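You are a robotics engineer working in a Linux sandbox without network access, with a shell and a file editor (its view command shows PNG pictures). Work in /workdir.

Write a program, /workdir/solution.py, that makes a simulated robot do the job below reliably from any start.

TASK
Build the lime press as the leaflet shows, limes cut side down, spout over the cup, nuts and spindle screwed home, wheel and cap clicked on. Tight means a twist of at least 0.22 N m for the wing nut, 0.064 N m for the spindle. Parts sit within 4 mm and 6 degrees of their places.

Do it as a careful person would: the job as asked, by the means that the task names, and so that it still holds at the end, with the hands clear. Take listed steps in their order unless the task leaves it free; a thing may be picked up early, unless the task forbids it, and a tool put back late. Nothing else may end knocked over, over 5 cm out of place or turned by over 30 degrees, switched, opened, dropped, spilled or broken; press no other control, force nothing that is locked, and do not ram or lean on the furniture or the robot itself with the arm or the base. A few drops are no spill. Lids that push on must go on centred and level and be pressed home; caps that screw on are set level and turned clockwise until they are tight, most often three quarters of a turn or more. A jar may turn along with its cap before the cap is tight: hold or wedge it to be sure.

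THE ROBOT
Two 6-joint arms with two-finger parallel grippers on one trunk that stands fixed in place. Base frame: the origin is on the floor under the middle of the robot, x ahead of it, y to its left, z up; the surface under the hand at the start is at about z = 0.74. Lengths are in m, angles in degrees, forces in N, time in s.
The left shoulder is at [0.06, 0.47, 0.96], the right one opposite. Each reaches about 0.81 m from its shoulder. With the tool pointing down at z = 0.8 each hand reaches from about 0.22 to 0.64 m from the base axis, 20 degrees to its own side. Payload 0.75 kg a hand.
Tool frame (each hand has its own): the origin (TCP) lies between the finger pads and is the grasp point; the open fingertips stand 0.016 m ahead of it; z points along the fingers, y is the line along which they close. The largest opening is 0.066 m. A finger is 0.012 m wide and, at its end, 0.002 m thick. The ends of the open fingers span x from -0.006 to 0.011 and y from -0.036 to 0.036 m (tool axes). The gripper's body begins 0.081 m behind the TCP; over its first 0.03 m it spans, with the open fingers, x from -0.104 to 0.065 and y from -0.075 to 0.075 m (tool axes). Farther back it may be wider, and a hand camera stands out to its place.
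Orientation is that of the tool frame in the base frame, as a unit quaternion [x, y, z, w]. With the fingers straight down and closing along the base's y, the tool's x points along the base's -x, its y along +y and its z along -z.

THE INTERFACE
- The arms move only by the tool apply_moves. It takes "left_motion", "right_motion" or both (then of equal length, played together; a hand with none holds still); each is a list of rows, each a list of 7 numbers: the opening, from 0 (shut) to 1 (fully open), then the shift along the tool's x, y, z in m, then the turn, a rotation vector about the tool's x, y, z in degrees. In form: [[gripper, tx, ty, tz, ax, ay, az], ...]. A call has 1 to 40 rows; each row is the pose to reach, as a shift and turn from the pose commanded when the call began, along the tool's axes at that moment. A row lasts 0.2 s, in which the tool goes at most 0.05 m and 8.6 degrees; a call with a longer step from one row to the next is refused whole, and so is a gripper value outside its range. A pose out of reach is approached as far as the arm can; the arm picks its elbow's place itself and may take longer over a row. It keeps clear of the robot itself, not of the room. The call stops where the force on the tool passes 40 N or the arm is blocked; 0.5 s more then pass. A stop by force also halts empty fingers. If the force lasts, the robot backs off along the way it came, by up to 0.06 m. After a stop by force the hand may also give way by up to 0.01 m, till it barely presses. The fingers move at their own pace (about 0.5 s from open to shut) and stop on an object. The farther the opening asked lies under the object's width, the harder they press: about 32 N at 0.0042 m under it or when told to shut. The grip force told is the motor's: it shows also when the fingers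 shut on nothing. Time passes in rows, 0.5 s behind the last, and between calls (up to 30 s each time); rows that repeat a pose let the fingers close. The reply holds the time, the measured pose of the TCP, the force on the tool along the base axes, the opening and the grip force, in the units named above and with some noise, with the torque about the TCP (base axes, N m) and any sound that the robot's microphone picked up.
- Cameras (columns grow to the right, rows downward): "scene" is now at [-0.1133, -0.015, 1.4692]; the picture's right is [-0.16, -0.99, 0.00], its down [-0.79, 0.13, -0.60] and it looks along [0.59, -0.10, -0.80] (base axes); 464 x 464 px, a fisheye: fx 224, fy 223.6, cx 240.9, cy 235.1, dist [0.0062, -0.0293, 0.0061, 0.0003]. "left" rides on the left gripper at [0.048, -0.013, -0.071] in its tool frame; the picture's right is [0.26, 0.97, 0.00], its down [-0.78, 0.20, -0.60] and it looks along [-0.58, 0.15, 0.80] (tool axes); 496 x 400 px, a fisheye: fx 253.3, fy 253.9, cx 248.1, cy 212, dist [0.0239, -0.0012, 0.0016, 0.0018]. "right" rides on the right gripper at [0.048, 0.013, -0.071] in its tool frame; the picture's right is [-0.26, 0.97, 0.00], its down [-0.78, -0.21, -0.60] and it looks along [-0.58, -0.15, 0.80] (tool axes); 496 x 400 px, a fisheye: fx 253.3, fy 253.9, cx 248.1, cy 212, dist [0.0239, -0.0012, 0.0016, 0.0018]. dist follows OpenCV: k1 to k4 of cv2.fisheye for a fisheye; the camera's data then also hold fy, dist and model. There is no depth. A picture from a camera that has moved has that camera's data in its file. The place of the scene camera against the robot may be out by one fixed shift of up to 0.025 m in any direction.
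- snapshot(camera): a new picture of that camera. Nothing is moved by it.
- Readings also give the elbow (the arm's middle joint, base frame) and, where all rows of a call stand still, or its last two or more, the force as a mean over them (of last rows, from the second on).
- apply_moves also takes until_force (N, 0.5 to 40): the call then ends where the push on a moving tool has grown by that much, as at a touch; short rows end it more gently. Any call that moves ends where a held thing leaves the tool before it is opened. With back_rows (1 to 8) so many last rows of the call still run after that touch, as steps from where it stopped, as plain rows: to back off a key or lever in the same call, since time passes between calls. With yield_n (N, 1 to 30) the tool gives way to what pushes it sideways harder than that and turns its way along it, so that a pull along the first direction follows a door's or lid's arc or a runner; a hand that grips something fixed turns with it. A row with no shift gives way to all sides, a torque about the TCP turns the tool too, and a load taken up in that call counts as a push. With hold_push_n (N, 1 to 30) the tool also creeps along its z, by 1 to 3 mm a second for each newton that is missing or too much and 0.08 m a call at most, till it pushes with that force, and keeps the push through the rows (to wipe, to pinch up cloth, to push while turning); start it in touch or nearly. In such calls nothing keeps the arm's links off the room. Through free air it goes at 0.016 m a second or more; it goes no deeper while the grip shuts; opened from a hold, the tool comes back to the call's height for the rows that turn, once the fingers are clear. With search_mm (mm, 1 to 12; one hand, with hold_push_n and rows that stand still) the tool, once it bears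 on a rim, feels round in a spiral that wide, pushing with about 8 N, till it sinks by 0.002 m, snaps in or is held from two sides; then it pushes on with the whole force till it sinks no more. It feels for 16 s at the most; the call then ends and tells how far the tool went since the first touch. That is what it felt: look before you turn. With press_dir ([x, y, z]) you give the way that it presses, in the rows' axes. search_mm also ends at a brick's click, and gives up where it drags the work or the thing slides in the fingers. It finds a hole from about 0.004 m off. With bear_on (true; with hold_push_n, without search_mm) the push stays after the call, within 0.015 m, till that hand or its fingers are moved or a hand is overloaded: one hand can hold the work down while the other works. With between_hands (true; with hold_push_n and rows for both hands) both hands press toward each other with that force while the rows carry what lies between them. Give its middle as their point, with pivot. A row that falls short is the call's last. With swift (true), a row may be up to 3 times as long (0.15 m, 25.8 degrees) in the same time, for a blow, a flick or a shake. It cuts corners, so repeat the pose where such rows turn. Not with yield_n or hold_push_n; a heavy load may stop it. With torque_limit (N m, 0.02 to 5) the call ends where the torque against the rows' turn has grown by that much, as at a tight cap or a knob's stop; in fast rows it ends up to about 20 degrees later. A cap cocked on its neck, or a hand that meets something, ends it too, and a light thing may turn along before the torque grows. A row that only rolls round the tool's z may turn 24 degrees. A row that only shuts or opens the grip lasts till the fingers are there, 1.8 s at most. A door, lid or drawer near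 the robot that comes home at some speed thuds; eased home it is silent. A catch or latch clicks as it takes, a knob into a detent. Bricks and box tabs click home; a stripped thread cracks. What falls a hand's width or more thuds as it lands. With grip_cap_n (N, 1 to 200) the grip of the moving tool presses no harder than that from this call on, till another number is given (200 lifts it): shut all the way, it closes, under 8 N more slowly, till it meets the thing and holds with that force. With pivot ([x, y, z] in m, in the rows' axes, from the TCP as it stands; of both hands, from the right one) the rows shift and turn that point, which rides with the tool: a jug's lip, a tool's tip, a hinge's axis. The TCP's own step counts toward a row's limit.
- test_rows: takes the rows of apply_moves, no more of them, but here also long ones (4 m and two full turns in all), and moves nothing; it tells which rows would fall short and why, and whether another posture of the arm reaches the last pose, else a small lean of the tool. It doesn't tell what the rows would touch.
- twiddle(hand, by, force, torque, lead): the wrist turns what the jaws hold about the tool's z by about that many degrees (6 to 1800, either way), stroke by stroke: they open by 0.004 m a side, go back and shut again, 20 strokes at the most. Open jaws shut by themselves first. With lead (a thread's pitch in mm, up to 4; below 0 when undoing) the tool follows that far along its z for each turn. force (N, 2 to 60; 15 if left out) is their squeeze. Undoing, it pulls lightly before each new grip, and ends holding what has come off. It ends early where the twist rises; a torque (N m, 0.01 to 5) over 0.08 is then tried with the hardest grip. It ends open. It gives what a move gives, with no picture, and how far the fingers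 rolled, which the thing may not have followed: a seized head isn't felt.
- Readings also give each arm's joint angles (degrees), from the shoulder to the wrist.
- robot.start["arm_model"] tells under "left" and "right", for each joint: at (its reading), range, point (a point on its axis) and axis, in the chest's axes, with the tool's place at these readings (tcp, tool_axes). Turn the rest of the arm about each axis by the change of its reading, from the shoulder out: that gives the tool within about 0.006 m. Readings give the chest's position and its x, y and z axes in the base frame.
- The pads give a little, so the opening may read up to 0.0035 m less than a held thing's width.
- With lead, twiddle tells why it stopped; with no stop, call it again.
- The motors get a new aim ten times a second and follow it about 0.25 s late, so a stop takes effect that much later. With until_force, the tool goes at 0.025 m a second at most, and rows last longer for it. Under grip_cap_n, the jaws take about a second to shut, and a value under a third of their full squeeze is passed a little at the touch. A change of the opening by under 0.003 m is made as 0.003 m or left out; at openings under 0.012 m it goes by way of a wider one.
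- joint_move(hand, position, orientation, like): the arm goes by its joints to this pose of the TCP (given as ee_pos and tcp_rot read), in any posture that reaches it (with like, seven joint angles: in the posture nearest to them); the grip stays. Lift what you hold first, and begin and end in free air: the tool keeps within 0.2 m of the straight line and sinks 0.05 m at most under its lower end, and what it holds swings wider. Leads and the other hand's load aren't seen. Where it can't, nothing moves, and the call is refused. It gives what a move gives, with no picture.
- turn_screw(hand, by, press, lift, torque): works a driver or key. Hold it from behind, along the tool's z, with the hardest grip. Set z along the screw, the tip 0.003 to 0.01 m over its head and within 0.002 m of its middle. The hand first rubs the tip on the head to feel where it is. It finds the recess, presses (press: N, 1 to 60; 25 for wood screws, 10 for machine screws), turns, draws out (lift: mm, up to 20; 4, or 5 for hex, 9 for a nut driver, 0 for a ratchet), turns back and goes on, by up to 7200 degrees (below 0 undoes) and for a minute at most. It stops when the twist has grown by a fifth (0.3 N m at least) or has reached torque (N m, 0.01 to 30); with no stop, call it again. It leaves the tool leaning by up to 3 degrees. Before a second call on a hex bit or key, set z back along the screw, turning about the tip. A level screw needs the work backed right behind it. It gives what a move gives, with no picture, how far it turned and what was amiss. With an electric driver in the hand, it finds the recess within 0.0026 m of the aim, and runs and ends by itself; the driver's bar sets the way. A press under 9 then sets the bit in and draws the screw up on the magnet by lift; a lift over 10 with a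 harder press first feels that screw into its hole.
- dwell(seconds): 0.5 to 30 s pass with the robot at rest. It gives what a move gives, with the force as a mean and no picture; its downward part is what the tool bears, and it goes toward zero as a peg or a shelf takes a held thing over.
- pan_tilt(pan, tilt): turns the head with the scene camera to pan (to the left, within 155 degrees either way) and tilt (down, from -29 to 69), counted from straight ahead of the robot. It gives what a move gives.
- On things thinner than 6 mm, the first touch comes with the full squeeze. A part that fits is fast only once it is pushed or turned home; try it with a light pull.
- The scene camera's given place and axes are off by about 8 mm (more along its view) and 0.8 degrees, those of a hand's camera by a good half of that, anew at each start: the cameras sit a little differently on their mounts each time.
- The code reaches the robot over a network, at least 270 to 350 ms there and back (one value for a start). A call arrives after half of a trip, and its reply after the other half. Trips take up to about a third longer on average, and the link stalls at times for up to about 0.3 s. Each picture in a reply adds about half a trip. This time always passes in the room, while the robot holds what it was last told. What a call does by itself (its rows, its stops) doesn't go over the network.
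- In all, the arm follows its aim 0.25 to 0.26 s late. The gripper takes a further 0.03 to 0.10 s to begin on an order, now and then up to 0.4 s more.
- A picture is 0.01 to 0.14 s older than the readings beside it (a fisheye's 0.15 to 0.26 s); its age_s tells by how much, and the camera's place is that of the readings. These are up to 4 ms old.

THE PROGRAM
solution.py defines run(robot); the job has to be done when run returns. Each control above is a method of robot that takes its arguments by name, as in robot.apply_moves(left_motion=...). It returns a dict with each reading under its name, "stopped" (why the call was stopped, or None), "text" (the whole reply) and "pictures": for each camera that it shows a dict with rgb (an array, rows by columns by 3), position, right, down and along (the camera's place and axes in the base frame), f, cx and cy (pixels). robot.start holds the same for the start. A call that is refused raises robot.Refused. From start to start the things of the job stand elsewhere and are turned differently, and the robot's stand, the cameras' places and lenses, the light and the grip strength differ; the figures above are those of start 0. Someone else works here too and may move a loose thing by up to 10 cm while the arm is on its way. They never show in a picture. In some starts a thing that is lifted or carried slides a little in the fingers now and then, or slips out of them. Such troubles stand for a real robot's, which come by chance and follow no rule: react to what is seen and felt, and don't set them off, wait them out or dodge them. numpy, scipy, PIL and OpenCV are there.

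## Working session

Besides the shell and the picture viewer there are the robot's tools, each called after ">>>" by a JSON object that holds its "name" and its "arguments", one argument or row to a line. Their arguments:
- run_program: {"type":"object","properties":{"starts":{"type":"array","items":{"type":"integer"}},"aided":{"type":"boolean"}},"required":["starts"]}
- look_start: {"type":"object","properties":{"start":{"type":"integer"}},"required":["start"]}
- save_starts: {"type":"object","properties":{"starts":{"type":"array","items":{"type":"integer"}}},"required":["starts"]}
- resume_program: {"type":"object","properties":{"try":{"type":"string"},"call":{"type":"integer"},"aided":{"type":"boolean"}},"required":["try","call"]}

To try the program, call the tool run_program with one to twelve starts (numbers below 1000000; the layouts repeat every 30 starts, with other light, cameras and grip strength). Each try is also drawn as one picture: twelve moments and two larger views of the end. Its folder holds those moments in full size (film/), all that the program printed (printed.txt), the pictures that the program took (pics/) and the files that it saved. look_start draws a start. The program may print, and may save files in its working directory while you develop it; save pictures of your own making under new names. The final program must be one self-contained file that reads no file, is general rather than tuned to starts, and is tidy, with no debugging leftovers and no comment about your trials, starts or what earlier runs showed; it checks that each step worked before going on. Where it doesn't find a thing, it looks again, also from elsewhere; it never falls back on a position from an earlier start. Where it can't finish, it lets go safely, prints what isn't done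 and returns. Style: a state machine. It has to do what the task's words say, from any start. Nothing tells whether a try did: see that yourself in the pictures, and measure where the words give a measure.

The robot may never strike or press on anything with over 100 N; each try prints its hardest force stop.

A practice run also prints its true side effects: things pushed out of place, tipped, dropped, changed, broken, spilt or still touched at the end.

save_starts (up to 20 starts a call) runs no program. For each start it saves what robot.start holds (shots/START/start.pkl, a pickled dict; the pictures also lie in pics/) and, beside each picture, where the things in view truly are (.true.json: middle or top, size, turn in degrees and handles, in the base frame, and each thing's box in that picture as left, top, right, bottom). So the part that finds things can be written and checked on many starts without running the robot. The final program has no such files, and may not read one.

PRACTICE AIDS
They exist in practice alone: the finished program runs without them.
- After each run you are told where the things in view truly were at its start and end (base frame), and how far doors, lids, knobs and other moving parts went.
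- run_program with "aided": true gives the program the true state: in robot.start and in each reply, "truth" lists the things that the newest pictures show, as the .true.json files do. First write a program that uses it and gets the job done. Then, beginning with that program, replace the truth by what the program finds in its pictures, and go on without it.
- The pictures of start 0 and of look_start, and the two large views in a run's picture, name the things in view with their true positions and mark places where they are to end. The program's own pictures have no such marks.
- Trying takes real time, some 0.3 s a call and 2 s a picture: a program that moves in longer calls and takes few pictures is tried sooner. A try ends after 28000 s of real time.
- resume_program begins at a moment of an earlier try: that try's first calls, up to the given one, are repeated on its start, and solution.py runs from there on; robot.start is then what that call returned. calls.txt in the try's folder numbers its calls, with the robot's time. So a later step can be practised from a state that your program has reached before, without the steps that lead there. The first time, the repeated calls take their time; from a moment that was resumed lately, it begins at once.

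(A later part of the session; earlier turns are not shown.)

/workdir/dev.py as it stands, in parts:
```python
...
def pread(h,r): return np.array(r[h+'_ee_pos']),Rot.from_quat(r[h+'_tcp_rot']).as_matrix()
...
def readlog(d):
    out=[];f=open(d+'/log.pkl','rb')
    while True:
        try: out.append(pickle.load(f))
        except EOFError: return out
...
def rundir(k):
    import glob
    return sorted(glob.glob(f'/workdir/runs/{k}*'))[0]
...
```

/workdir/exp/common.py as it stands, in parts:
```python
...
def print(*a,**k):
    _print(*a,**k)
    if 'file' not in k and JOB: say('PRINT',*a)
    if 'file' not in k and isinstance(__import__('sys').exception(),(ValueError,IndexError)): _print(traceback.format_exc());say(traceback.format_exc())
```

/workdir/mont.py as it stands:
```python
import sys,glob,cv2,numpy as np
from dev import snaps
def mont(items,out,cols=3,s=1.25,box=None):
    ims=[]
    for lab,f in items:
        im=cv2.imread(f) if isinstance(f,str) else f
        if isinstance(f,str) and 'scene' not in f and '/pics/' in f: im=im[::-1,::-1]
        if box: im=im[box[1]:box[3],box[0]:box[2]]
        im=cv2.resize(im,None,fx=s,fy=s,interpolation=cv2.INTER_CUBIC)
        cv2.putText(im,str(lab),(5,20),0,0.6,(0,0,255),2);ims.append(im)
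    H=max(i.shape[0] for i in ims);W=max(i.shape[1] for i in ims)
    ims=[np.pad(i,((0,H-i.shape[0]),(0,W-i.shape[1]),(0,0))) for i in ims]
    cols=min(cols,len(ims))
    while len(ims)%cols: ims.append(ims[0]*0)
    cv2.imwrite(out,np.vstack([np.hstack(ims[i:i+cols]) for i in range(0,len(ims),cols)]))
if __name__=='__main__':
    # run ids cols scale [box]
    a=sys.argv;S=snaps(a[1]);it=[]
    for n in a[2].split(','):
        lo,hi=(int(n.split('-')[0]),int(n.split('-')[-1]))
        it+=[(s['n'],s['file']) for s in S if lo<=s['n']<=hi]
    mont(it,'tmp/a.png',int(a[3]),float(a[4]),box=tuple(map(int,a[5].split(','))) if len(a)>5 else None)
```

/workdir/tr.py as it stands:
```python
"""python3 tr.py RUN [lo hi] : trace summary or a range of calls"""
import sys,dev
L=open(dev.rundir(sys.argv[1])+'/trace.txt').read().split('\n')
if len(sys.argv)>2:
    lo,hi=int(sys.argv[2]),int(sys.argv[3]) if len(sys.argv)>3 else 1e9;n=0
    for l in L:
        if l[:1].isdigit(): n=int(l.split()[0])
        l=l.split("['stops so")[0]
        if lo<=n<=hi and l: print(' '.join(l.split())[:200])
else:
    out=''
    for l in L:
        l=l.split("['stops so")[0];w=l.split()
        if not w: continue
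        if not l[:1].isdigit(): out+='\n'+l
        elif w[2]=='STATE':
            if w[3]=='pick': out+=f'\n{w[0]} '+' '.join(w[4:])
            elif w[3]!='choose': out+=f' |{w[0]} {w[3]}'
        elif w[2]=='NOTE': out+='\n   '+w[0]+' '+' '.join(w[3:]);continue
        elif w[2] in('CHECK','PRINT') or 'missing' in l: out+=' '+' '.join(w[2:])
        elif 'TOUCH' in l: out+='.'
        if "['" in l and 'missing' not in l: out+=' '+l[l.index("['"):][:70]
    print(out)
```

```bash
cd /workdir && python3 tr.py 031 67 133 | cut -c1-160; echo; python3 tr.py 031 308 326| cut -c1-160; echo; python3 tr.py 031 510 520| cut -c1-160; echo; python3 tr.py 031 658 677| cut -c1-160
```

```text
67 205s/166 STATE locate
68 220s/180 l 28 [ 300. 400. 1030.] err [ 0.8 0.1 -1.1] [-0. -0.4 -0.1] F [ 6.1 -1.9 3. ] op65.9
69 226s/184 r 19 [ 222.2 -148.5 841.2] err [-1.1 -0.4 -0.6] [ 0.1 -0. 0.2] F [0.8 1. 2.9] op65.9
71 235s/189 r 34 [ 218.3 -119.9 840.4] err [0.4 0.4 1.3] [-0.1 0. 0.1] F [0.4 1.1 3.4] op65.9
72 235s/191 [('pan', 0.31)] missing ['spindle']
72 235s/191 STATE choose
74 249s/199 r 39 [ 300. -400. 1030.] err [ 0.7 -0.3 -1.9] [-0.2 -0.2 -0. ] F [5. 2.3 3.2] op65.9
75 252s/202 l 12 [410. 355. 887.2] err [ 0.9 -0. 1.4] [-0.1 -0. 0.3] F [ 1.7 -0.3 3.9] op65.9
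77 258s/205 l 15 [432.5 401. 869.5] err [ 0.9 -0.7 0.3] [0.4 0.2 0. ] F [0.8 0.5 2.5] op65.9
78 258s/206 fit pan [76, 78] 0.33 [ 0.7 0.1 -0.6] [ 0.1 -0. -0.7] 0.1s
78 258s/206 fit pan [76, 78] 0.33 [ 0. 0.1 -0.1] [ 0.1 -0.1 0.3] 0.0s
78 258s/210 STATE pick left pan stage w3 lean0
79 268s/215 l 18 [506.2 379.9 809.2] err [ 0.7 0.7 -1.9] [-0. -0.2 -0.1] F [ 2.9 -0.8 3.3] op65.9
80 268s/216 fit pan [80] 0.07 [ 7.9 -6.2 0.5] [0. 0. 0.] 0.1s
81 271s/217 l 4 [512.8 409.1 794.2] err [ 0.7 -0.2 0.2] [-0. 0.1 -0. ] F [ 1.6 -0.3 2.7] op16.9
82 271s/218 fit pan [80, 82] 0.04 [ 0.1 -1.9 0.3] [ 0. 0. -0.] 0.1s
82 271s/218 PRINT pick: the pan isn't where it should be
82 271s/218 STATE recover left pan stage w3 lean0
83 273s/219 l 4 [512.1 409. 824. ] err [ 0.2 -0.2 2.2] [0.1 0.4 0.1] F [ 0.7 -0.1 -5.2] op16.9
83 273s/219 STATE choose
83 273s/219 STATE search
84 276s/221 l 8 [491.3 352.7 881.5] err [-1.4 -0.9 1. ] [ 0.1 0. -0. ] F [-5.3 2. 0. ] op65.9
86 281s/224 l 14 [514.4 377.6 874.8] err [-1.3 -0.1 0. ] [-0.1 -0.1 0.3] F [1.8 0. 4.7] op65.9
87 281s/225 STATE locate
88 292s/234 l 26 [370.1 -62.5 856. ] err [ 2. -1.4 2.5] [0.2 0.2 0.3] F [ 1.4 -1.8 2.9] op65.9
90 297s/237 l 13 [313.9 -66.3 870.8] err [ 2.6 -1.1 4.2] [ 0.3 0.7 -0.1] F [ 5.7 -12.1 -1.6] op65.9
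91 297s/238 [] missing ['spindle']
91 297s/238 STATE choose
91 297s/238 STATE search
92 306s/242 l 31 [587.1 365.2 874.8] err [-0.1 1.1 -2.2] [-0.1 -0. -0.4] F [ 1.5 -0.2 3.7] op65.9
94 312s/245 l 15 [477.5 468.1 881.5] err [-0.9 -1.1 -0. ] [ 0.1 0.1 -0.1] F [ 8. 0.4 -2.5] op65.9
96 318s/249 l 19 [423.7 350.3 881.5] err [-0.3 0.2 -0.8] [ 0. -0.1 -0.2] F [ 8.3 -3.5 -0.9] op65.9
98 323s/252 l 14 [535.4 224.5 874.8] err [ 0.6 -0.8 1.3] [-0.2 0.2 0.1] F [ 1.6 -1.1 3. ] op65.9
99 323s/253 STATE locate
100 335s/263 l 30 [ 300. 400. 1030.] err [ 0.5 0.6 -2.7] [ 0.1 -0.3 -0.1] F [ 5.7 -1.8 2.6] op65.9
101 341s/266 r 21 [ 564.6 -154.5 881.5] err [-0.4 1.3 0.6] [-0.2 0.1 -0.1] F [1.5 1.2 3.2] op65.9
103 346s/270 r 14 [ 528.6 -120.1 874.5] err [ 0.8 0.8 -0.9] [-0.1 0.1 0.1] F [1.4 0.9 2.9] op65.9
104 346s/271 [] missing ['spindle']
104 346s/271 STATE choose
104 346s/271 STATE search
105 352s/274 r 17 [ 288.1 -399. 877.3] err [-0.1 0.2 -0.5] [ 0.1 0.2 -0.1] F [ 5.3 1.7 -1.6] op65.9
107 357s/277 r 14 [ 514.2 -418.8 872.4] err [-1. 1.6 1.7] [-0.3 0. 0.1] F [-2.1 -0.1 1.5] op65.9
109 362s/281 r 15 [ 288.1 -187.3 877.3] err [-0.7 -2.3 2.5] [-0.1 -0. 0.1] F [ 5.3 5.8 -2.2] op65.9
111 367s/284 r 14 [ 514.2 -207. 872.4] err [ 0.6 1. -1.3] [0.2 0.2 0.2] F [ 0.7 -0.8 3.5] op65.9
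113 375s/288 r 24 [ 300. -400. 1030.] err [ 0.4 0.8 -1.2] [ 0.2 -0.3 -0. ] F [5.6 2.6 2.9] op65.9
114 381s/292 l 22 [292.5 51.2 881.5] err [-0.5 -1. 0.4] [0. 0.1 0.1] F [ 1.2 -1.5 3.6] op65.9
116 386s/295 l 14 [448.4 36.3 874.8] err [-2.3 0.3 2.3] [-0. 0.1 -0.3] F [ 1.9 -2.4 3. ] op65.9
118 391s/299 l 14 [287.5 265. 881.5] err [ 0.7 -1.5 1.1] [ 0.1 -0. 0.1] F [ 4.6 -4.6 -0.9] op65.9
120 396s/302 l 14 [527.8 280.5 874.8] err [ 1.3 -0.5 0.5] [ 0.2 0.1 -0.1] F [ 1. -0.9 3.2] op65.9
122 402s/306 l 21 [276.9 475.5 881.5] err [-0.1 0.3 -0.4] [-0.1 -0.5 -0.2] F [ 7.2 0.6 -0.5] op65.9
124 408s/310 l 16 [509. 466.1 881.5] err [-0. -1.2 1.9] [0.2 0. 0.1] F [-8. 0.1 0.4] op65.9
126 414s/314 l 22 [269.6 679.4 881.5] err [-0.3 -0.6 0. ] [ 0. 0.1 -0. ] F [ 4.5 4.9 -1.5] op65.9
128 419s/317 l 14 [469.7 711.9 874.8] err [0.4 0.3 0.9] [ 0.1 0.1 -0.1] F [-0.3 0. 2.6] op65.9
129 419s/318 STATE locate
130 431s/329 l 19 [227.9 396. 840.9] err [ 1.4 -0.1 -0.5] [-0.1 -0.1 0.2] F [1.4 0. 4.8] op65.9
132 438s/333 l 23 [169.5 316.3 870.2] err [0.5 0.6 0.7] [-0. 0.3 0. ] F [ 0.2 -0.2 3.1] op65.9
133 438s/334 [] missing ['spindle']
133 438s/334 STATE choose
133 438s/334 STATE drag

308 834s/625 r 4 [ 234.7 -259.3 784.6] err [-0.3 0.7 1. ] [ 0. -0. 0.3] F [-0.6 1. -6.3] op38.8
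308 834s/625 STATE put_down right lime stage w44 lean0
309 841s/630 r 26 [315.5 7.1 785.6] err [-0.3 -0.9 -0.6] [-0. 0.1 0.4] F [0.1 1.2 3.3] op38.6
310 841s/631 fit HELD lime [310] 0.30 [ 0.2 -0.9 -0.6] [ 0. -0. 0.] 0.1s
311 844s/633 r 5 [314.8 7.8 766. ] err [ 0.7 -1.5 1.3] [ 0.1 -0. -0.2] F [-2.3 -3.7 1.8] op38.6
312 846s/634 r 4 TOUCH [314.8 7.8 758.5] err [ 0.2 -1.1 -0.7] [-0. 0.2 -0.1] F [-4.1 -9.1 3.3] op38.6
313 847s/634 r open 51.0 -> 50.5 sq0 moved [-1.3 1.3 0.2]
314 850s/635 r 5 [315.3 8.9 798.9] err [2.6 0.9 5.9] [-0.1 0.9 -0.1] F [ 0.5 0.8 -4.3] op50.5
315 850s/636 fit lime [315] 0.42 [ 0.4 -0.2 0.6] [0. 0. 0.] 0.0s
315 850s/636 STATE choose
315 850s/636 STATE pick left lime seat w44 lean25
316 858s/641 r 28 [ 300. -400. 1030.] err [ 1.3 -0.1 -1.6] [ 0.1 -0.4 0.1] F [4.9 1.8 3. ] op50.5
317 865s/644 l 26 [284. 6.7 805. ] err [ 0.7 2.4 -0.1] [-0.1 0.1 0.2] F [ 1.6 -1.6 3.9] op65.7
318 865s/645 fit lime [318] 0.56 [ 1.1 -0.4 -0.4] [-0. -0. 0.] 0.1s
319 868s/646 l 3 [313.6 7.9 790. ] err [3.8 0.2 0.8] [ 0.2 0.6 -0.1] F [-2.7 4.5 3.5] op57.8
320 868s/647 fit lime [318, 320] 0.57 [-0. 0. 0.2] [ 0. 0. -0.] 0.1s
321 870s/648 l 1 [313.7 7.8 785.8] err [-1.1 0.7 -0.9] [ 0. -0.3 0.1] F [-4. 5.3 3.7] op57.8
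322 872s/650 l 6 [313.7 7.8 763.9] err [ 0.1 0.5 -0.8] [ 0.1 0.2 -0.3] F [-3. 5.8 3.6] op57.8
323 874s/651 l 3 TOUCH [313.7 7.8 759.9] err [-1.9 1.1 -0.7] [-0.1 -0.5 -0.1] F [ 2. -1.5 3.9] op57.8
324 876s/652 l open 0.0 -> 38.2 sq32 moved [ 0.4 -0.2 0.8]
324 876s/652 PRINT pick: the lime isn't gripped
324 876s/652 STATE recover left lime seat w44 lean25
325 878s/653 l open 45.2 -> 45.2 sq0 moved [ 2. -0.8 0.1]
326 880s/654 l 4 [313.8 8.1 789.4] err [ 1.7 -0.3 1.5] [ 0.1 0.4 -0.1] F [ 0.7 -2.9 -5. ] op45.2
326 880s/654 STATE choose
326 880s/654 STATE check left pan seat None

510 1314s/973 fit base [508, 510] 0.54 [ 0.1 -0.4 0. ] [-0. -0. 0.] 0.1s
510 1314s/973 fit sleeve [508, 510] 0.56 [ 0.2 0.1 -1.5] [ 0.4 -0. 0. ] 0.1s
510 1314s/973 CHECK sleeve [-0.2 -0.1 1.5] [-0.4 -0. -0. ] True
510 1314s/973 STATE choose
510 1314s/973 STATE pick right crossbar stage w30 lean0
511 1319s/976 l 15 [ 300. 400. 1030.] err [ 1.7 -1. -1.5] [ 0.3 -0.4 0.1] F [ 5.7 -1.5 2.2] op65.7
512 1326s/979 r 25 [ 369.6 -165.4 800.7] err [0.1 0.3 0. ] [-0.1 0.2 -0. ] F [2.1 1.4 2.9] op65.9
513 1326s/980 fit crossbar [513] 0.57 [ 0.6 -0.2 0.9] [-0. 0.1 0.2] 0.1s
514 1329s/982 r 4 [ 399.8 -164.6 785.7] err [0.2 0.7 0.6] [-0.2 -0.1 0.2] F [-2.2 -0.6 2.6] op44.1
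515 1329s/983 fit crossbar [513, 515] 0.60 [-0.2 0.1 0. ] [ 0. 0. -0.1] 0.1s
516 1331s/984 r 2 [ 399.8 -164.4 780.8] err [-2.4 -1.9 -2. ] [ 0.5 -0.4 -0. ] F [-2.3 -1.5 3.6] op43.9
517 1333s/985 r 6 [ 399.8 -164.4 762.1] err [ -4.6 -6.8 -18.9] [ 1.8 -1.2 0.1] F [-7.3 -5.9 25.8] op43.3
517 1333s/985 PRINT pick: the right hand has met something
517 1333s/985 STATE recover right crossbar stage w30 lean0
518 1335s/986 r 4 [ 406.3 -159.5 811. ] err [2.3 1.4 3.1] [-0.5 0.3 -0.1] F [-1.2 0.8 -5.8] op44.1
518 1335s/986 STATE choose
518 1335s/987 STATE pick right crossbar stage w30 lean10
519 1338s/988 r 4 [ 369.9 -167.5 800.5] err [0.1 0.5 0.3] [-0.3 -0.1 -0.1] F [0.1 0.4 2.5] op65.9
520 1338s/989 fit crossbar [520] 0.57 [0.2 0. 1. ] [0. 0.1 0.1] 0.1s

658 1637s/1237 r 4 [290.6 -80.4 785.6] err [0.5 0. 3.1] [ 0.2 0.5 -0.2] F [ 0. 0.3 -5.1] op38.6
658 1637s/1237 STATE put_down right nut stage w39 lean90
659 1644s/1242 r 25 [293.2 -74.9 787.3] err [ 0.8 -0. -1.5] [0.2 0.1 0.1] F [0.4 1.2 2.9] op38.6
660 1644s/1243 fit HELD nut [660] 0.44 [-1.1 0.1 -0.1] [-0. -0.1 0.3] 0.1s
661 1646s/1245 r 5 [294.2 -75.4 768.3] err [-0.4 1.1 1.2] [-0.3 -0.1 -0.2] F [-2.1 -2.4 2.6] op38.6
662 1649s/1247 r 4 TOUCH [294.2 -75.4 760.8] err [0.8 1. 0.1] [-0.3 0.2 0.3] F [-3.2 -6.5 3.4] op38.6
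663 1650s/1248 r open 46.0 -> 45.4 sq0 moved [-0.6 -2. 0.1]
664 1653s/1249 r 4 [294.9 -74.7 800.5] err [ 0.4 -0.9 0.7] [0.2 0.1 0. ] F [ 0.7 2.3 -4.8] op45.4
665 1653s/1250 fit nut [665] 0.30 [ 1.4 -1.3 0.4] [-0.5 -0.6 -0.6] 0.1s
665 1653s/1250 STATE choose
665 1653s/1253 STATE pick right nut stage w39 lean50
666 1665s/1259 r 34 [ 294. -108.3 794.1] err [-1.3 0.8 -1. ] [-0.2 -0.2 -0. ] F [-1.6 -1.3 2.5] op65.5
667 1665s/1260 fit nut [667] 0.51 [0.6 1.7 1.3] [-0.2 9. -0.3] 0.1s
668 1668s/1261 r 4 [308.5 -80.2 779.1] err [-0.7 2.2 -0.3] [-0.4 -0.1 -0.2] F [1.1 0.7 1.5] op52.4
669 1668s/1262 fit nut [667, 669] 0.39 [ 0.4 -0.4 -0.4] [-1.7 0. 2. ] 0.1s
670 1670s/1263 r 2 [308.6 -81.5 772.6] err [ 7.3 2.7 -0.5] [ 0.2 -0.2 -1.8] F [-4.9 -3.2 8.9] op52.4
671 1672s/1264 r 2 [308.6 -81.5 772.6] err [ 6. 4.4 -0.7] [-0.3 -0.6 -1.8] F [ 2.6 3.9 12.5] op52.4
672 1673s/1265 r 1 [308.6 -81.5 772.6] err [ 6.1 4.3 -0.8] [-0.3 -0.6 -1.7] F [ 1.3 3.3 13.4] op52.4
673 1674s/1266 r 1 [308.6 -81.5 772.6] err [ 6.1 4.2 -0.8] [-0.3 -0.6 -1.7] F [ 1.5 3.7 12.2] op52.4
674 1676s/1267 r 1 [308.6 -81.5 772.6] err [ 6.1 4.2 -0.8] [-0.3 -0.6 -1.7] F [ 0.9 3. 11.9] op52.4
675 1677s/1269 r 4 [308.6 -81.5 757.1] err [ 15.9 11.3 -12.4] [-1.4 -0.8 -0.7] F [-7.9 -3.4 27.3] op52.4
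675 1677s/1269 PRINT pick: the right hand has met something
675 1677s/1269 STATE recover right nut stage w39 lean50
676 1679s/1270 r 4 [313.6 -71.5 807.3] err [-2.9 -2.1 3.7] [0.3 0.1 0.5] F [ 5.6 4.4 -5.3] op52.4
676 1679s/1270 STATE choose
676 1679s/1271 STATE pick right nut stage w39 lean40
677 1689s/1276 r 34 [321.1 -53.9 792.1] err [ 3.1 2.1 -0.7] [-0.2 0.1 0.8] F [-4.6 -5.5 3.5] op65.5
```

```bash
cd /workdir && cat src/60_plan.py
```

```text
# ---------------------------------------------------------------- keeping clear

def skin(sections, spacing):
    """Points (m) on a solid given in mm by its cross-sections: z, least and most x, least and most y."""
    sections, points = np.array(sections, float), []
    for z in np.linspace(sections[0, 0], sections[-1, 0], int(np.ptp(sections[:, 0]) / spacing) + 2):
        x0, x1, y0, y1 = (np.interp(-z, -sections[:, 0], column) for column in sections[:, 1:].T)
        xs, ys = (np.linspace(low, high, int((high - low) / 9) + 2) for low, high in ((x0, x1), (y0, y1)))
        points += [(x, y, z) for x in xs for y in ys if z == sections[0, 0] or x in (x0, x1) or y in (y0, y1)]
    return np.array(points) * MM


FINGER = skin([(16, -1.3, 9, 0, 2.3), (-36, -21, 23, 5, 25), (-50, -26, 28, 6, 26), (-70, -23, 23, 6, 26)], 6)
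GRIPPER = np.concatenate([skin(sections, 12) for sections in (
    [(-70, -26, 26, -80, 80), (-104, -26, 26, -80, 80)], [(-68, 30, 62, -27, 27), (-82, 30, 70, -27, 27)],
    [(-91, -95, -30, -27, 27), (-108, -109, -30, -27, 27), (-135, -111, -30, -27, 27)],
    [(-128, -38, 38, -38, 38), (-210, -38, 38, -38, 38)])])
MARGINS = np.array([0, 2, 4, 7, 11, 18])
TALLEST_LOOSE = 0.045
MAP_CORNER, MAP_SIZE = np.array([0, -0.85]), (960, 1800)


def hand_points(opening):
    finger = FINGER + [0, opening / 2, 0]
    return np.concatenate([finger, finger * [1, -1, 1], GRIPPER])


def map_cells(points):
    return tuple(np.clip((points[..., k] - MAP_CORNER[k]) / MM + 0.5, 0, MAP_SIZE[k] - 1).astype(np.int32)
                 for k in range(2))


def height_map(things):
    """The height of the things over the table in cells of a millimetre, in steps of a tenth."""
    heights = np.zeros(MAP_SIZE, np.int16)
    for thing in things:
        points = np.concatenate([thing.points, carry(thing.frame, thing.kind.edge_points)])
        own, cells = np.zeros_like(heights), map_cells(points)
        np.maximum.at(own, cells, ((points[:, 2] - TABLE) / MM * 10).astype(np.int16))
        window = tuple(slice(max(cell.min() - 35, 0), cell.max() + 35) for cell in cells)
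        kernel = np.ones((int(3 * thing.kind.spacing / MM) | 1,) * 2, np.uint8)
        heights[window] = np.maximum(heights[window], cv2.morphologyEx(own[window], cv2.MORPH_CLOSE, kernel))
    return heights


def widened(image, by):
    return cv2.dilate(image, cv2.getStructuringElement(cv2.MORPH_ELLIPSE, (2 * by + 1, 2 * by + 1)))


class Terrain:
    """What stands on the table and the robot's own trunk, as height maps widened by several margins."""

    def __init__(self, things, arms):
        heights = height_map(things)
        heights[:175] = np.maximum(heights[:175], 1050)
        for arm in arms:
            cv2.circle(heights, tuple(int(cell) for cell in map_cells(arm.shoulder)[::-1]), 110, 2700, -1)
        self.maps = [heights]
        for step in np.diff(MARGINS):
            self.maps.append(widened(self.maps[-1], int(step)))

    def gaps(self, points, level=0):
        """How high points are over what lies under them."""
        return points[..., 2] - TABLE - self.maps[level][map_cells(points)] * (MM / 10)

    def room(self, arm, q, points):
        """The widest margin (mm) that points riding on the tool have in each posture, or -1."""
        elbow, wrist, _, tools = chain(arm.shoulder, q)
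        along, across = np.array(list(itertools.product(np.linspace(0, 0.6, 8), (-0.025, 0, 0.025)))).T[..., None]
        sideways = unit(np.cross(elbow - wrist, Z))
        forearm = wrist[:, None] + along * (elbow - wrist)[:, None] + across * sideways[:, None] - 0.05 * Z
        room = np.full(len(q), -1)
        for first in range(0, len(q), 1000):
            left = np.arange(first, min(first + 1000, len(q)))
            left = left[self.gaps(forearm[left], -1).min(1) > 0]
            placed = carry(tools[left].astype(np.float32), points).astype(np.float32)
            for level, margin in enumerate(MARGINS):
                clear = self.gaps(placed, level).min(1, initial=1) > -1.2 * MM
                left, placed = left[clear], placed[clear]
                room[left] = margin
        return room


def raised(arm, q, height):
    """The posture with the tool at a height, drawn toward the shoulder as far as the reach demands."""
    tool = arm.tool_at(q)
    tool[2, 3] = max(height, tool[2, 3])
    wrist = tool[:3, 3] - HAND * tool[:3, 2] - arm.shoulder
    most = np.sqrt(max(max(WRIST_REACH, length(chain(arm.shoulder, q)[1] - arm.shoulder)) ** 2 - wrist[2] ** 2, 0))
    tool[:2, 3] -= unit(wrist[:2]) * max(length(wrist[:2]) - most, 0)
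    up = arm.solve(tool)
    up[5] = q[5] + wrap(up[5] - q[5])
    return np.clip(up, np.minimum(JOINT_LOW, q), np.maximum(JOINT_HIGH, q))


def joint_line(arm, start, end, step=0.028):
    """Postures between two, the first left out."""
    tools = arm.tool_at(np.linspace(start, end, 9))
    way = length(np.diff(tools[:, :3, 3], axis=0)).sum()
    swing = length(rotation_vector(np.swapaxes(tools[:-1, :3, :3], 1, 2) @ tools[1:, :3, :3])).sum()
    return np.linspace(start, end, int(max(way / step, swing / (7 * DEG))) + 2)[1:]


def route(arm, start, goal, terrain, points):
    """Postures that take points riding on the tool up, over whatever is in the way, and down to a goal."""
    heights = [arm.tool_at(q)[2, 3] for q in (start, goal)]
    for level in max(heights) + np.array([0, 0.025, 0.05, 0.08, 0.11, 0.15, 0.19, 0.24, 0.3]):
        up, down = ([raised(arm, q, z) for z in np.linspace(low, level, int((level - low) / 0.025) + 2)]
                    for q, low in zip((start, goal), heights))
        if np.isnan([up[-1], down[-1]]).any():
            break
        across = joint_line(arm, up[-1], down[-1], 0.015)
        swept_points = carry(arm.tool_at(across), points)
        lowest = terrain.gaps(swept_points, -1).min()
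        if len(across) > 5:
            lowest = min(lowest, swept_points[..., 2].min() - TABLE - TALLEST_LOOSE)
        if lowest > 14 * MM and terrain.room(arm, np.array([*up[3:], *across, *down[1:]]), points).min() >= 0:
            rise, fall = (leg[1:] if level > low + 2 * MM else [] for leg, low in zip((up, down), heights))
            return np.array([*rise, *rise[-1:], *joint_line(arm, up[-1], down[-1]), *fall[::-1], goal])
    raise Failed(f"the {arm.side} arm has no free way")


# ---------------------------------------------------------------- planning transfers

FINGER_GAP, TIGHT_GAP, RELEASE_GAP = 7 * MM, 3.5 * MM, 2 * MM


def opening_for(grasp, gap=FINGER_GAP):
    return min(grasp.width + 2 * gap, FULL_OPENING)


def posture_cost(arm, tools, rise):
    """How awkward it is for an arm to come down by a height onto tool poses."""
    q, above_q = arm.solve(tools), arm.solve(shifted(tools, rise * Z))
    margin = np.minimum(joint_margin(q), joint_margin(above_q)) / DEG
    lean = angle_between(tools[..., :3, 2], -Z) / DEG
    cost = (np.maximum(20 - margin, 0) / 10) ** 2 + (lean / 40) ** 2 + (q[..., 3] / 1.5) ** 2 + (q[..., 5] / 4) ** 2
    return q, np.where(margin > 2, cost, np.inf)


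def grasp_costs(arm, name, frames, terrain, gap=TIGHT_GAP, rise=0.04):
    """For each frame of a part and each grasp, the least cost over the part's symmetries, and that symmetry."""
    grasps = GRASPS[name]
    tools = frames[:, None, None] @ symmetries(name)[:, None] @ np.array([grasp.tool for grasp in grasps])
    costs = np.full(tools.shape[:3], np.inf)
    slant = np.abs(tools[..., 2, 1])
    usable = (tools[..., 2, 2] < -0.45) & (slant < np.where(np.arange(len(frames)) == 0, 0.75, 0.1)[:, None, None])
    for index, grasp in enumerate(grasps):
        chosen = usable[:, :, index]
        q, cost = posture_cost(arm, tools[:, :, index][chosen], rise)
        able = np.isfinite(cost)
        room = terrain.room(arm, q[able], hand_points(opening_for(grasp, gap)))
        cost[able] += np.where(room < 0, np.inf, 16 / (room + 2.0))
        costs[:, :, index][chosen] = cost + grasp.cost + (slant[:, :, index][chosen] / 0.3) ** 2
    return costs.min(1), costs.argmin(1)


def staging_frames(thing, arms, taken, area):
    """Ways to put a thing down for a while: where both arms reach, near the building arm, and near the thing."""
    kind, taken = thing.kind, taken.copy()
    (x0, x1), (y0, y1) = map_cells(area)
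    taken[:x0] = taken[x1:] = taken[:, :y0] = taken[:, y1:] = True
    free = cv2.distanceTransform((~taken).astype(np.uint8), cv2.DIST_L2, 3) * MM
    spots = np.array(list(itertools.product(*[np.arange(low, high, 0.02) for low, high in area.T])))
    shapes = []
    for rest in kind.rests[thing.name == "spindle":]:
        sweep = 2 * np.pi / (len(symmetries(thing.name)) if rest[2, 2] > 0.99 else 1)
        shapes += [kind.resting(turn(Z, yaw) @ rest, np.zeros(2))
                   for yaw in np.arange(0, sweep - DEG, min(sweep / 12, 30 * DEG) if sweep > 1 else 1)]
    shapes, shifts = np.array(shapes), np.column_stack([spots, np.zeros(len(spots))])
    outlines = carry(shapes, kind.points[::len(kind.points) // 120 + 1])
    spare = np.array([free[map_cells(outline + shifts[:, None])].min(1) for outline in outlines])
    roomiest = np.where(spare.max(0) > 0.013, np.minimum(spare.max(0), 0.04), -np.inf)
    reach = np.array([length(spots - arm.shoulder[:2]) for arm in arms])
    away, chosen = length(spots - thing.middle[:2]), set()
    for rank, count in ((reach.max(0), 7), (np.abs(reach[0] - 0.42) + 0.3 * away, 4),
                        (away + np.maximum(reach.min(0) - 0.5, 0), 3)):
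        rank = rank - 1.5 * roomiest
        for _ in range(count):
            chosen.add(index := rank.argmin())
            rank[length(spots - spots[index]) < 0.03] += 1
    frames = [shifted(shape, shifts[index]) for index in chosen for shape in shapes[spare[:, index] > 0.013]]
    return np.array(frames).reshape(-1, 4, 4)


@dataclass
class Transfer:
    """One arm takes a thing by a grasp and puts it down; the turns pick among the thing's symmetries."""
    arm: Arm
    thing: Thing
    seat: Seat = None
    grasp: Grasp = None
    start_turn: np.ndarray = field(default_factory=pose)
    end_turn: np.ndarray = field(default_factory=pose)
    goal: np.ndarray = None


def plan_transfer(thing, seat, base, arms, terrain, staging, mishaps, at_once=True):
    """The first of the cheapest transfers that bring a thing to its seat, by way of staging frames if need be."""
    name, grasps, turns = thing.name, GRASPS[thing.name], symmetries(thing.name)
    frames = np.concatenate([thing.frame[None], staging])
    seating = np.array([grasp.seating for grasp in grasps])
    goal = seat.on(base)
    last, last_turn = grasp_costs(arms[0], name, shifted(goal, Z * seat.release * MM)[None], terrain, RELEASE_GAP,
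                                  (25 + seat.entry - seat.release) * MM)
    last = last[0] + seating if at_once else seating
    costs, best_turns = zip(*[grasp_costs(arm, name, frames, terrain) for arm in arms])
    for arm, cost in zip(arms, costs):
        cost += [3 * mishaps[arm, grasp] for grasp in grasps]
    direct = costs[0] + last
    remaining = direct.min(1)
    moves = np.array([(cost[:, None] + cost).min(-1) for cost in costs]) + 5
    moves += 2 * length(frames[:, None, :3, 3] - frames[:, :3, 3])
    moves[:, :, 0] = np.inf
    for _ in range(2):
        remaining = np.minimum(remaining, (moves + remaining).min((0, 2)))
    first = moves[:, 0] + remaining
    if at_once and direct[0].min() <= first.min() and np.isfinite(direct[0].min()):
        g = direct[0].argmin()
        return Transfer(arms[0], thing, seat, grasps[g], turns[best_turns[0][0, g]], turns[last_turn[0, g]])
    if not np.isfinite(first.min()):
        raise Lost(thing, "can't be brought to its place as it seems to lie")
    a, f = np.unravel_index(first.argmin(), first.shape)
    g = (costs[a][0] + costs[a][f]).argmin()
    start_turn, goal = turns[best_turns[a][0, g]], frames[f] @ turns[best_turns[a][f, g]]
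    return Transfer(arms[a], thing, None, grasps[g], start_turn, goal=goal)


def plan_put_down(transfer, terrain, frames):
    """The transfer that sets a thing, held as it is, on the handiest of some frames."""
    arm, name = transfer.arm, transfer.thing.name
    costs, turns = (table[:, GRASPS[name].index(transfer.grasp)] for table in grasp_costs(arm, name, frames, terrain))
    best = (costs + 10 * length(frames[:, :3, 3] - arm.tool[:3, 3])).argmin()
    if not np.isfinite(costs[best]):
        raise Failed(f"there is no place to put the {name} down")
    return replace(transfer, seat=None, goal=frames[best] @ symmetries(name)[turns[best]])


# ---------------------------------------------------------------- planning where the base stands

ROD_HOLD = 168


def base_awkwardness(frames, arm):
    """How far the building arm is from easy reach of a base; infinite where it can't work on it."""
    spots = carry(frames, np.array([(0, 0, 0), (0, -POST_SPAN, 0), (0, POST_SPAN, 0), (CUP_AHEAD, 0, 0)]) * MM)
    reach = length(spots[..., :2] - arm.shoulder[:2])
    spare = np.minimum(np.array([0.515, 0.53, 0.53, 0.57]) - reach, reach - 0.27).min(-1)
    return np.where(spare > 0, (np.maximum(0.05 - spare, 0) / 0.02) ** 2, np.inf)


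def slide(start, end, count=12):
    """Frames of the base on its way over the table."""
    share = np.linspace(0, 1, count)
    swing = wrap(bearing(end[:3, 0]) - bearing(start[:3, 0]))
    return pose(start[:3, 3] + share[:, None] * (end - start)[:3, 3], turn(Z, share * swing) @ start[:3, :3])


def swept(frames, points):
    """Which points the base's plate passes over on its way, with a margin that grows along it."""
    corners = np.array(rounded(BASE_OUTLINE, 25))[::3] * MM
    normals = unit(np.roll(corners, -1, 0) - corners)[:, ::-1] * [1, -1]
    inside = np.zeros(len(points), bool)
    for back, margin in zip(inverse(frames), np.linspace(4 * MM, 18 * MM, len(frames))):
        inside |= (carry(back, points)[:, :2] @ normals.T - (corners * normals).sum(1)).max(1) < margin
    return inside


def swept_cells(frames):
    cells = np.argwhere(np.ones((MAP_SIZE[0] // 4, MAP_SIZE[1] // 4))) * 4 * MM + MAP_CORNER + 2 * MM
    inside = swept(frames, np.column_stack([cells, np.full(len(cells), TABLE)]))
    return np.kron(inside.reshape(MAP_SIZE[0] // 4, -1), np.ones((4, 4), bool))


def rod_holds(frames, arms, terrain):
    """The cost, and for each arm the tool's pose in the base's frame, of the best two-handed hold along a way."""
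    options = []
    for arm in arms:
        holds = np.array([pose((0, y * MM, 0)) @ grasp.tool for y in POSTS
                          for grasp in pinches((0, 0, ROD_HOLD), 7.6, 8, (35, 45, 55), yaws=range(0, 360, 15))])
        q, cost = posture_cost(arm, frames[::len(frames) // 4, None] @ holds, 0.045)
        cost = cost.max(0)
        for index in np.flatnonzero(np.isfinite(cost)):
            if terrain.room(arm, q[:, index], hand_points(0.03)).min() < MARGINS[-2]:
                cost[index] = np.inf
        options.append([(cost[index], holds[index]) for index in np.argsort(cost)[:12] if np.isfinite(cost[index])])
    hand = hand_points(0.03)[::6]
    for (a, first), (b, second) in sorted(itertools.product(*options), key=lambda pair: pair[0][0] + pair[1][0]):
        if length(carry(first, hand)[:, None] - carry(second, hand)).min() > 0.035:
            return a + b, (first, second)
    return np.inf, None


def plan_drag(base, things, arms, area):
    """Frames that take the base to where the left arm can build on it, with the least to clear out of the way."""
    grid = np.array(list(itertools.product(np.arange(0.28, 0.6, 0.015), np.arange(0, 0.4, 0.015),
                                           np.arange(-90, 91, 10) * DEG)))
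    ends = pose(np.column_stack([grid[:, :2], np.full(len(grid), base.frame[2, 3])]),
                turn(Z, grid[:, 2]) @ base.frame[:3, :3])
    rods = carry(ends, np.array([(0, y, 0) for y in POSTS]) * MM)
    stretch = np.maximum(length(rods[..., :2] - arms[1].shoulder[:2]).min(1) - 0.67, 0)
    crowding = np.maximum(0.115 - rods[..., 1].min(1), 0)
    cost = (base_awkwardness(ends, arms[0]) + (stretch / 0.025) ** 2 + (crowding / 0.025) ** 2
            + 12 * length(grid[:, :2] - base.frame[:2, 3]) + 1.5 * grid[:, 2] ** 2)
    cost[carry(ends, base.kind.corners[::9])[..., 0].min(1) < area[0, 0] - 0.005] = np.inf
    others = [thing for thing in things if thing is not base]
    outlines = [thing.points[::len(thing.points) // 150 + 1] for thing in others]
    owners = np.repeat(np.arange(len(others)), [len(outline) for outline in outlines])
    tolls = np.array([np.inf if thing.name in FIXTURES else 2 for thing in others])
    tried = [index for index in np.argsort(cost)[:500] if np.isfinite(cost[index])]
    for index in tried:
        cost[index] += tolls[np.unique(owners[swept(slide(base.frame, ends[index]), np.concatenate(outlines))])].sum()
    terrain = Terrain([thing for thing in others if thing.name in FIXTURES], arms)
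    for index in sorted(tried, key=lambda index: cost[index])[:40]:
        frames = slide(base.frame, ends[index])
        if np.isfinite(cost[index]) and rod_holds(frames, arms, terrain)[0] < 9:
            return frames
    raise Failed("there is no way to bring the base within reach")
```

```bash
cd /workdir && python3 tr.py 031 520 527 | cut -c1-160; python3 mont.py 031 513,515,522,660,667,669 3 1.25; python3 - <<'E'
import dev,numpy as np
L=dev.readlog(dev.rundir('031'))
for n,name,kw,r in L:
    if n in(516,517,524,525,668,670,671,675): print(n,r['right_ee_pos'],r['right_tcp_rot'],r['right_joint angles'],r['right_moment'],r['right_elbow'],dev.pread('right',r)[1].round(2).T.tolist())
E
```

```text
520 1338s/989 fit crossbar [520] 0.57 [0.2 0. 1. ] [0. 0.1 0.1] 0.1s
521 1341s/990 r 4 [ 399.8 -166.2 785.5] err [1.9 2.3 2. ] [-0.3 0.3 0.4] F [-2.3 -1.4 3. ] op44.1
522 1341s/991 fit crossbar [520, 522] 0.61 [-0.2 -0.2 0.6] [-0. -0. -0.1] 0.1s
523 1343s/992 r 2 [ 400. -165.8 780. ] err [-0.4 -0.9 -1.2] [0.2 0. 0. ] F [-5.4 -2.8 3.3] op44.1
524 1345s/994 r 5 [ 400. -165.8 761.9] err [-0.1 -0.4 -1.1] [ 0.4 -0.1 -0.1] F [1. 1.7 3.9] op43.9
525 1347s/995 r 3 TOUCH [ 400. -165.8 757.9] err [-0. -0.2 -0.2] [ 0. 0.1 -0.3] F [-6.3 -5. 3.5] op43.9
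526 1349s/996 r open 0.0 -> 29.6 sq33 moved [-0.6 -1. 0. ]
527 1350s/998 r 4 [ 401.2 -165.2 783.2] err [3.3 2.4 6.4] [-0.8 0.6 -0.3] F [ 2.6 2.6 -9.2] op29.6
527 1350s/998 STATE put_down right crossbar stage w30 lean10
516 [0.3996, -0.1625, 0.782] [-0.705, 0.709, -0.021, 0.005] [43.2, 35.4, 0.0, 93.5, -3.1, 50.5, -44.6] [-0.07, 0.18, -0.08] [0.222, -0.3181, 1.1699] [[-0.01, -1.0, 0.02], [-1.0, 0.01, -0.04], [0.04, -0.02, -1.0]]
517 [0.4041, -0.1599, 0.7803] [-0.704, 0.709, -0.022, 0.019] [43.1, 35.6, 0.0, 93.5, -3.4, 48.8, -44.4] [-0.06, -0.39, -0.13] [0.223, -0.3171, 1.1691] [[-0.01, -1.0, 0.0], [-1.0, 0.01, -0.06], [0.06, -0.0, -1.0]]
524 [0.3964, -0.1664, 0.7614] [0.705, -0.705, -0.047, -0.057] [39.4, 34.9, 0.0, 100.3, 9.5, 39.2, -57.7] [-0.14, 0.13, 0.11] [0.2298, -0.3301, 1.1721] [[0.0, -0.99, -0.15], [-1.0, 0.0, -0.01], [0.01, 0.15, -0.99]]
525 [0.3961, -0.1664, 0.7566] [0.707, -0.704, -0.048, -0.054] [39.4, 35.7, 0.0, 99.9, 9.5, 39.2, -58.0] [-0.11, 0.0, 0.03] [0.2329, -0.328, 1.1689] [[0.0, -0.99, -0.14], [-1.0, -0.0, -0.01], [0.01, 0.14, -0.99]]
668 [0.3037, -0.0835, 0.773] [0.266, 0.908, 0.054, -0.318] [43.3, 46.0, 0.0, 84.4, 37.6, 69.6, 56.1] [-0.1, 0.14, 0.16] [0.2469, -0.294, 1.1261] [[-0.66, 0.45, 0.61], [0.52, 0.85, -0.07], [-0.55, 0.27, -0.79]]
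670 [0.2981, -0.082, 0.7722] [0.262, 0.88, 0.081, -0.387] [41.1, 48.9, 0.0, 83.8, 45.1, 74.0, 50.6] [-0.61, -1.17, 0.06] [0.2602, -0.2958, 1.1119] [[-0.56, 0.4, 0.72], [0.52, 0.85, -0.06], [-0.64, 0.35, -0.69]]
671 [0.2999, -0.081, 0.7714] [0.264, 0.881, 0.083, -0.384] [41.1, 48.9, 0.0, 83.8, 45.2, 73.4, 50.6] [-1.1, -1.55, 0.41] [0.2602, -0.2958, 1.1119] [[-0.57, 0.4, 0.72], [0.53, 0.85, -0.06], [-0.63, 0.35, -0.69]]
675 [0.3054, -0.0763, 0.7708] [0.277, 0.878, 0.088, -0.381] [41.0, 49.3, 0.0, 82.7, 45.6, 72.9, 51.9] [-2.14, -2.86, -0.21] [0.2609, -0.2951, 1.1101] [[-0.56, 0.42, 0.72], [0.55, 0.83, -0.06], [-0.62, 0.37, -0.69]]
```

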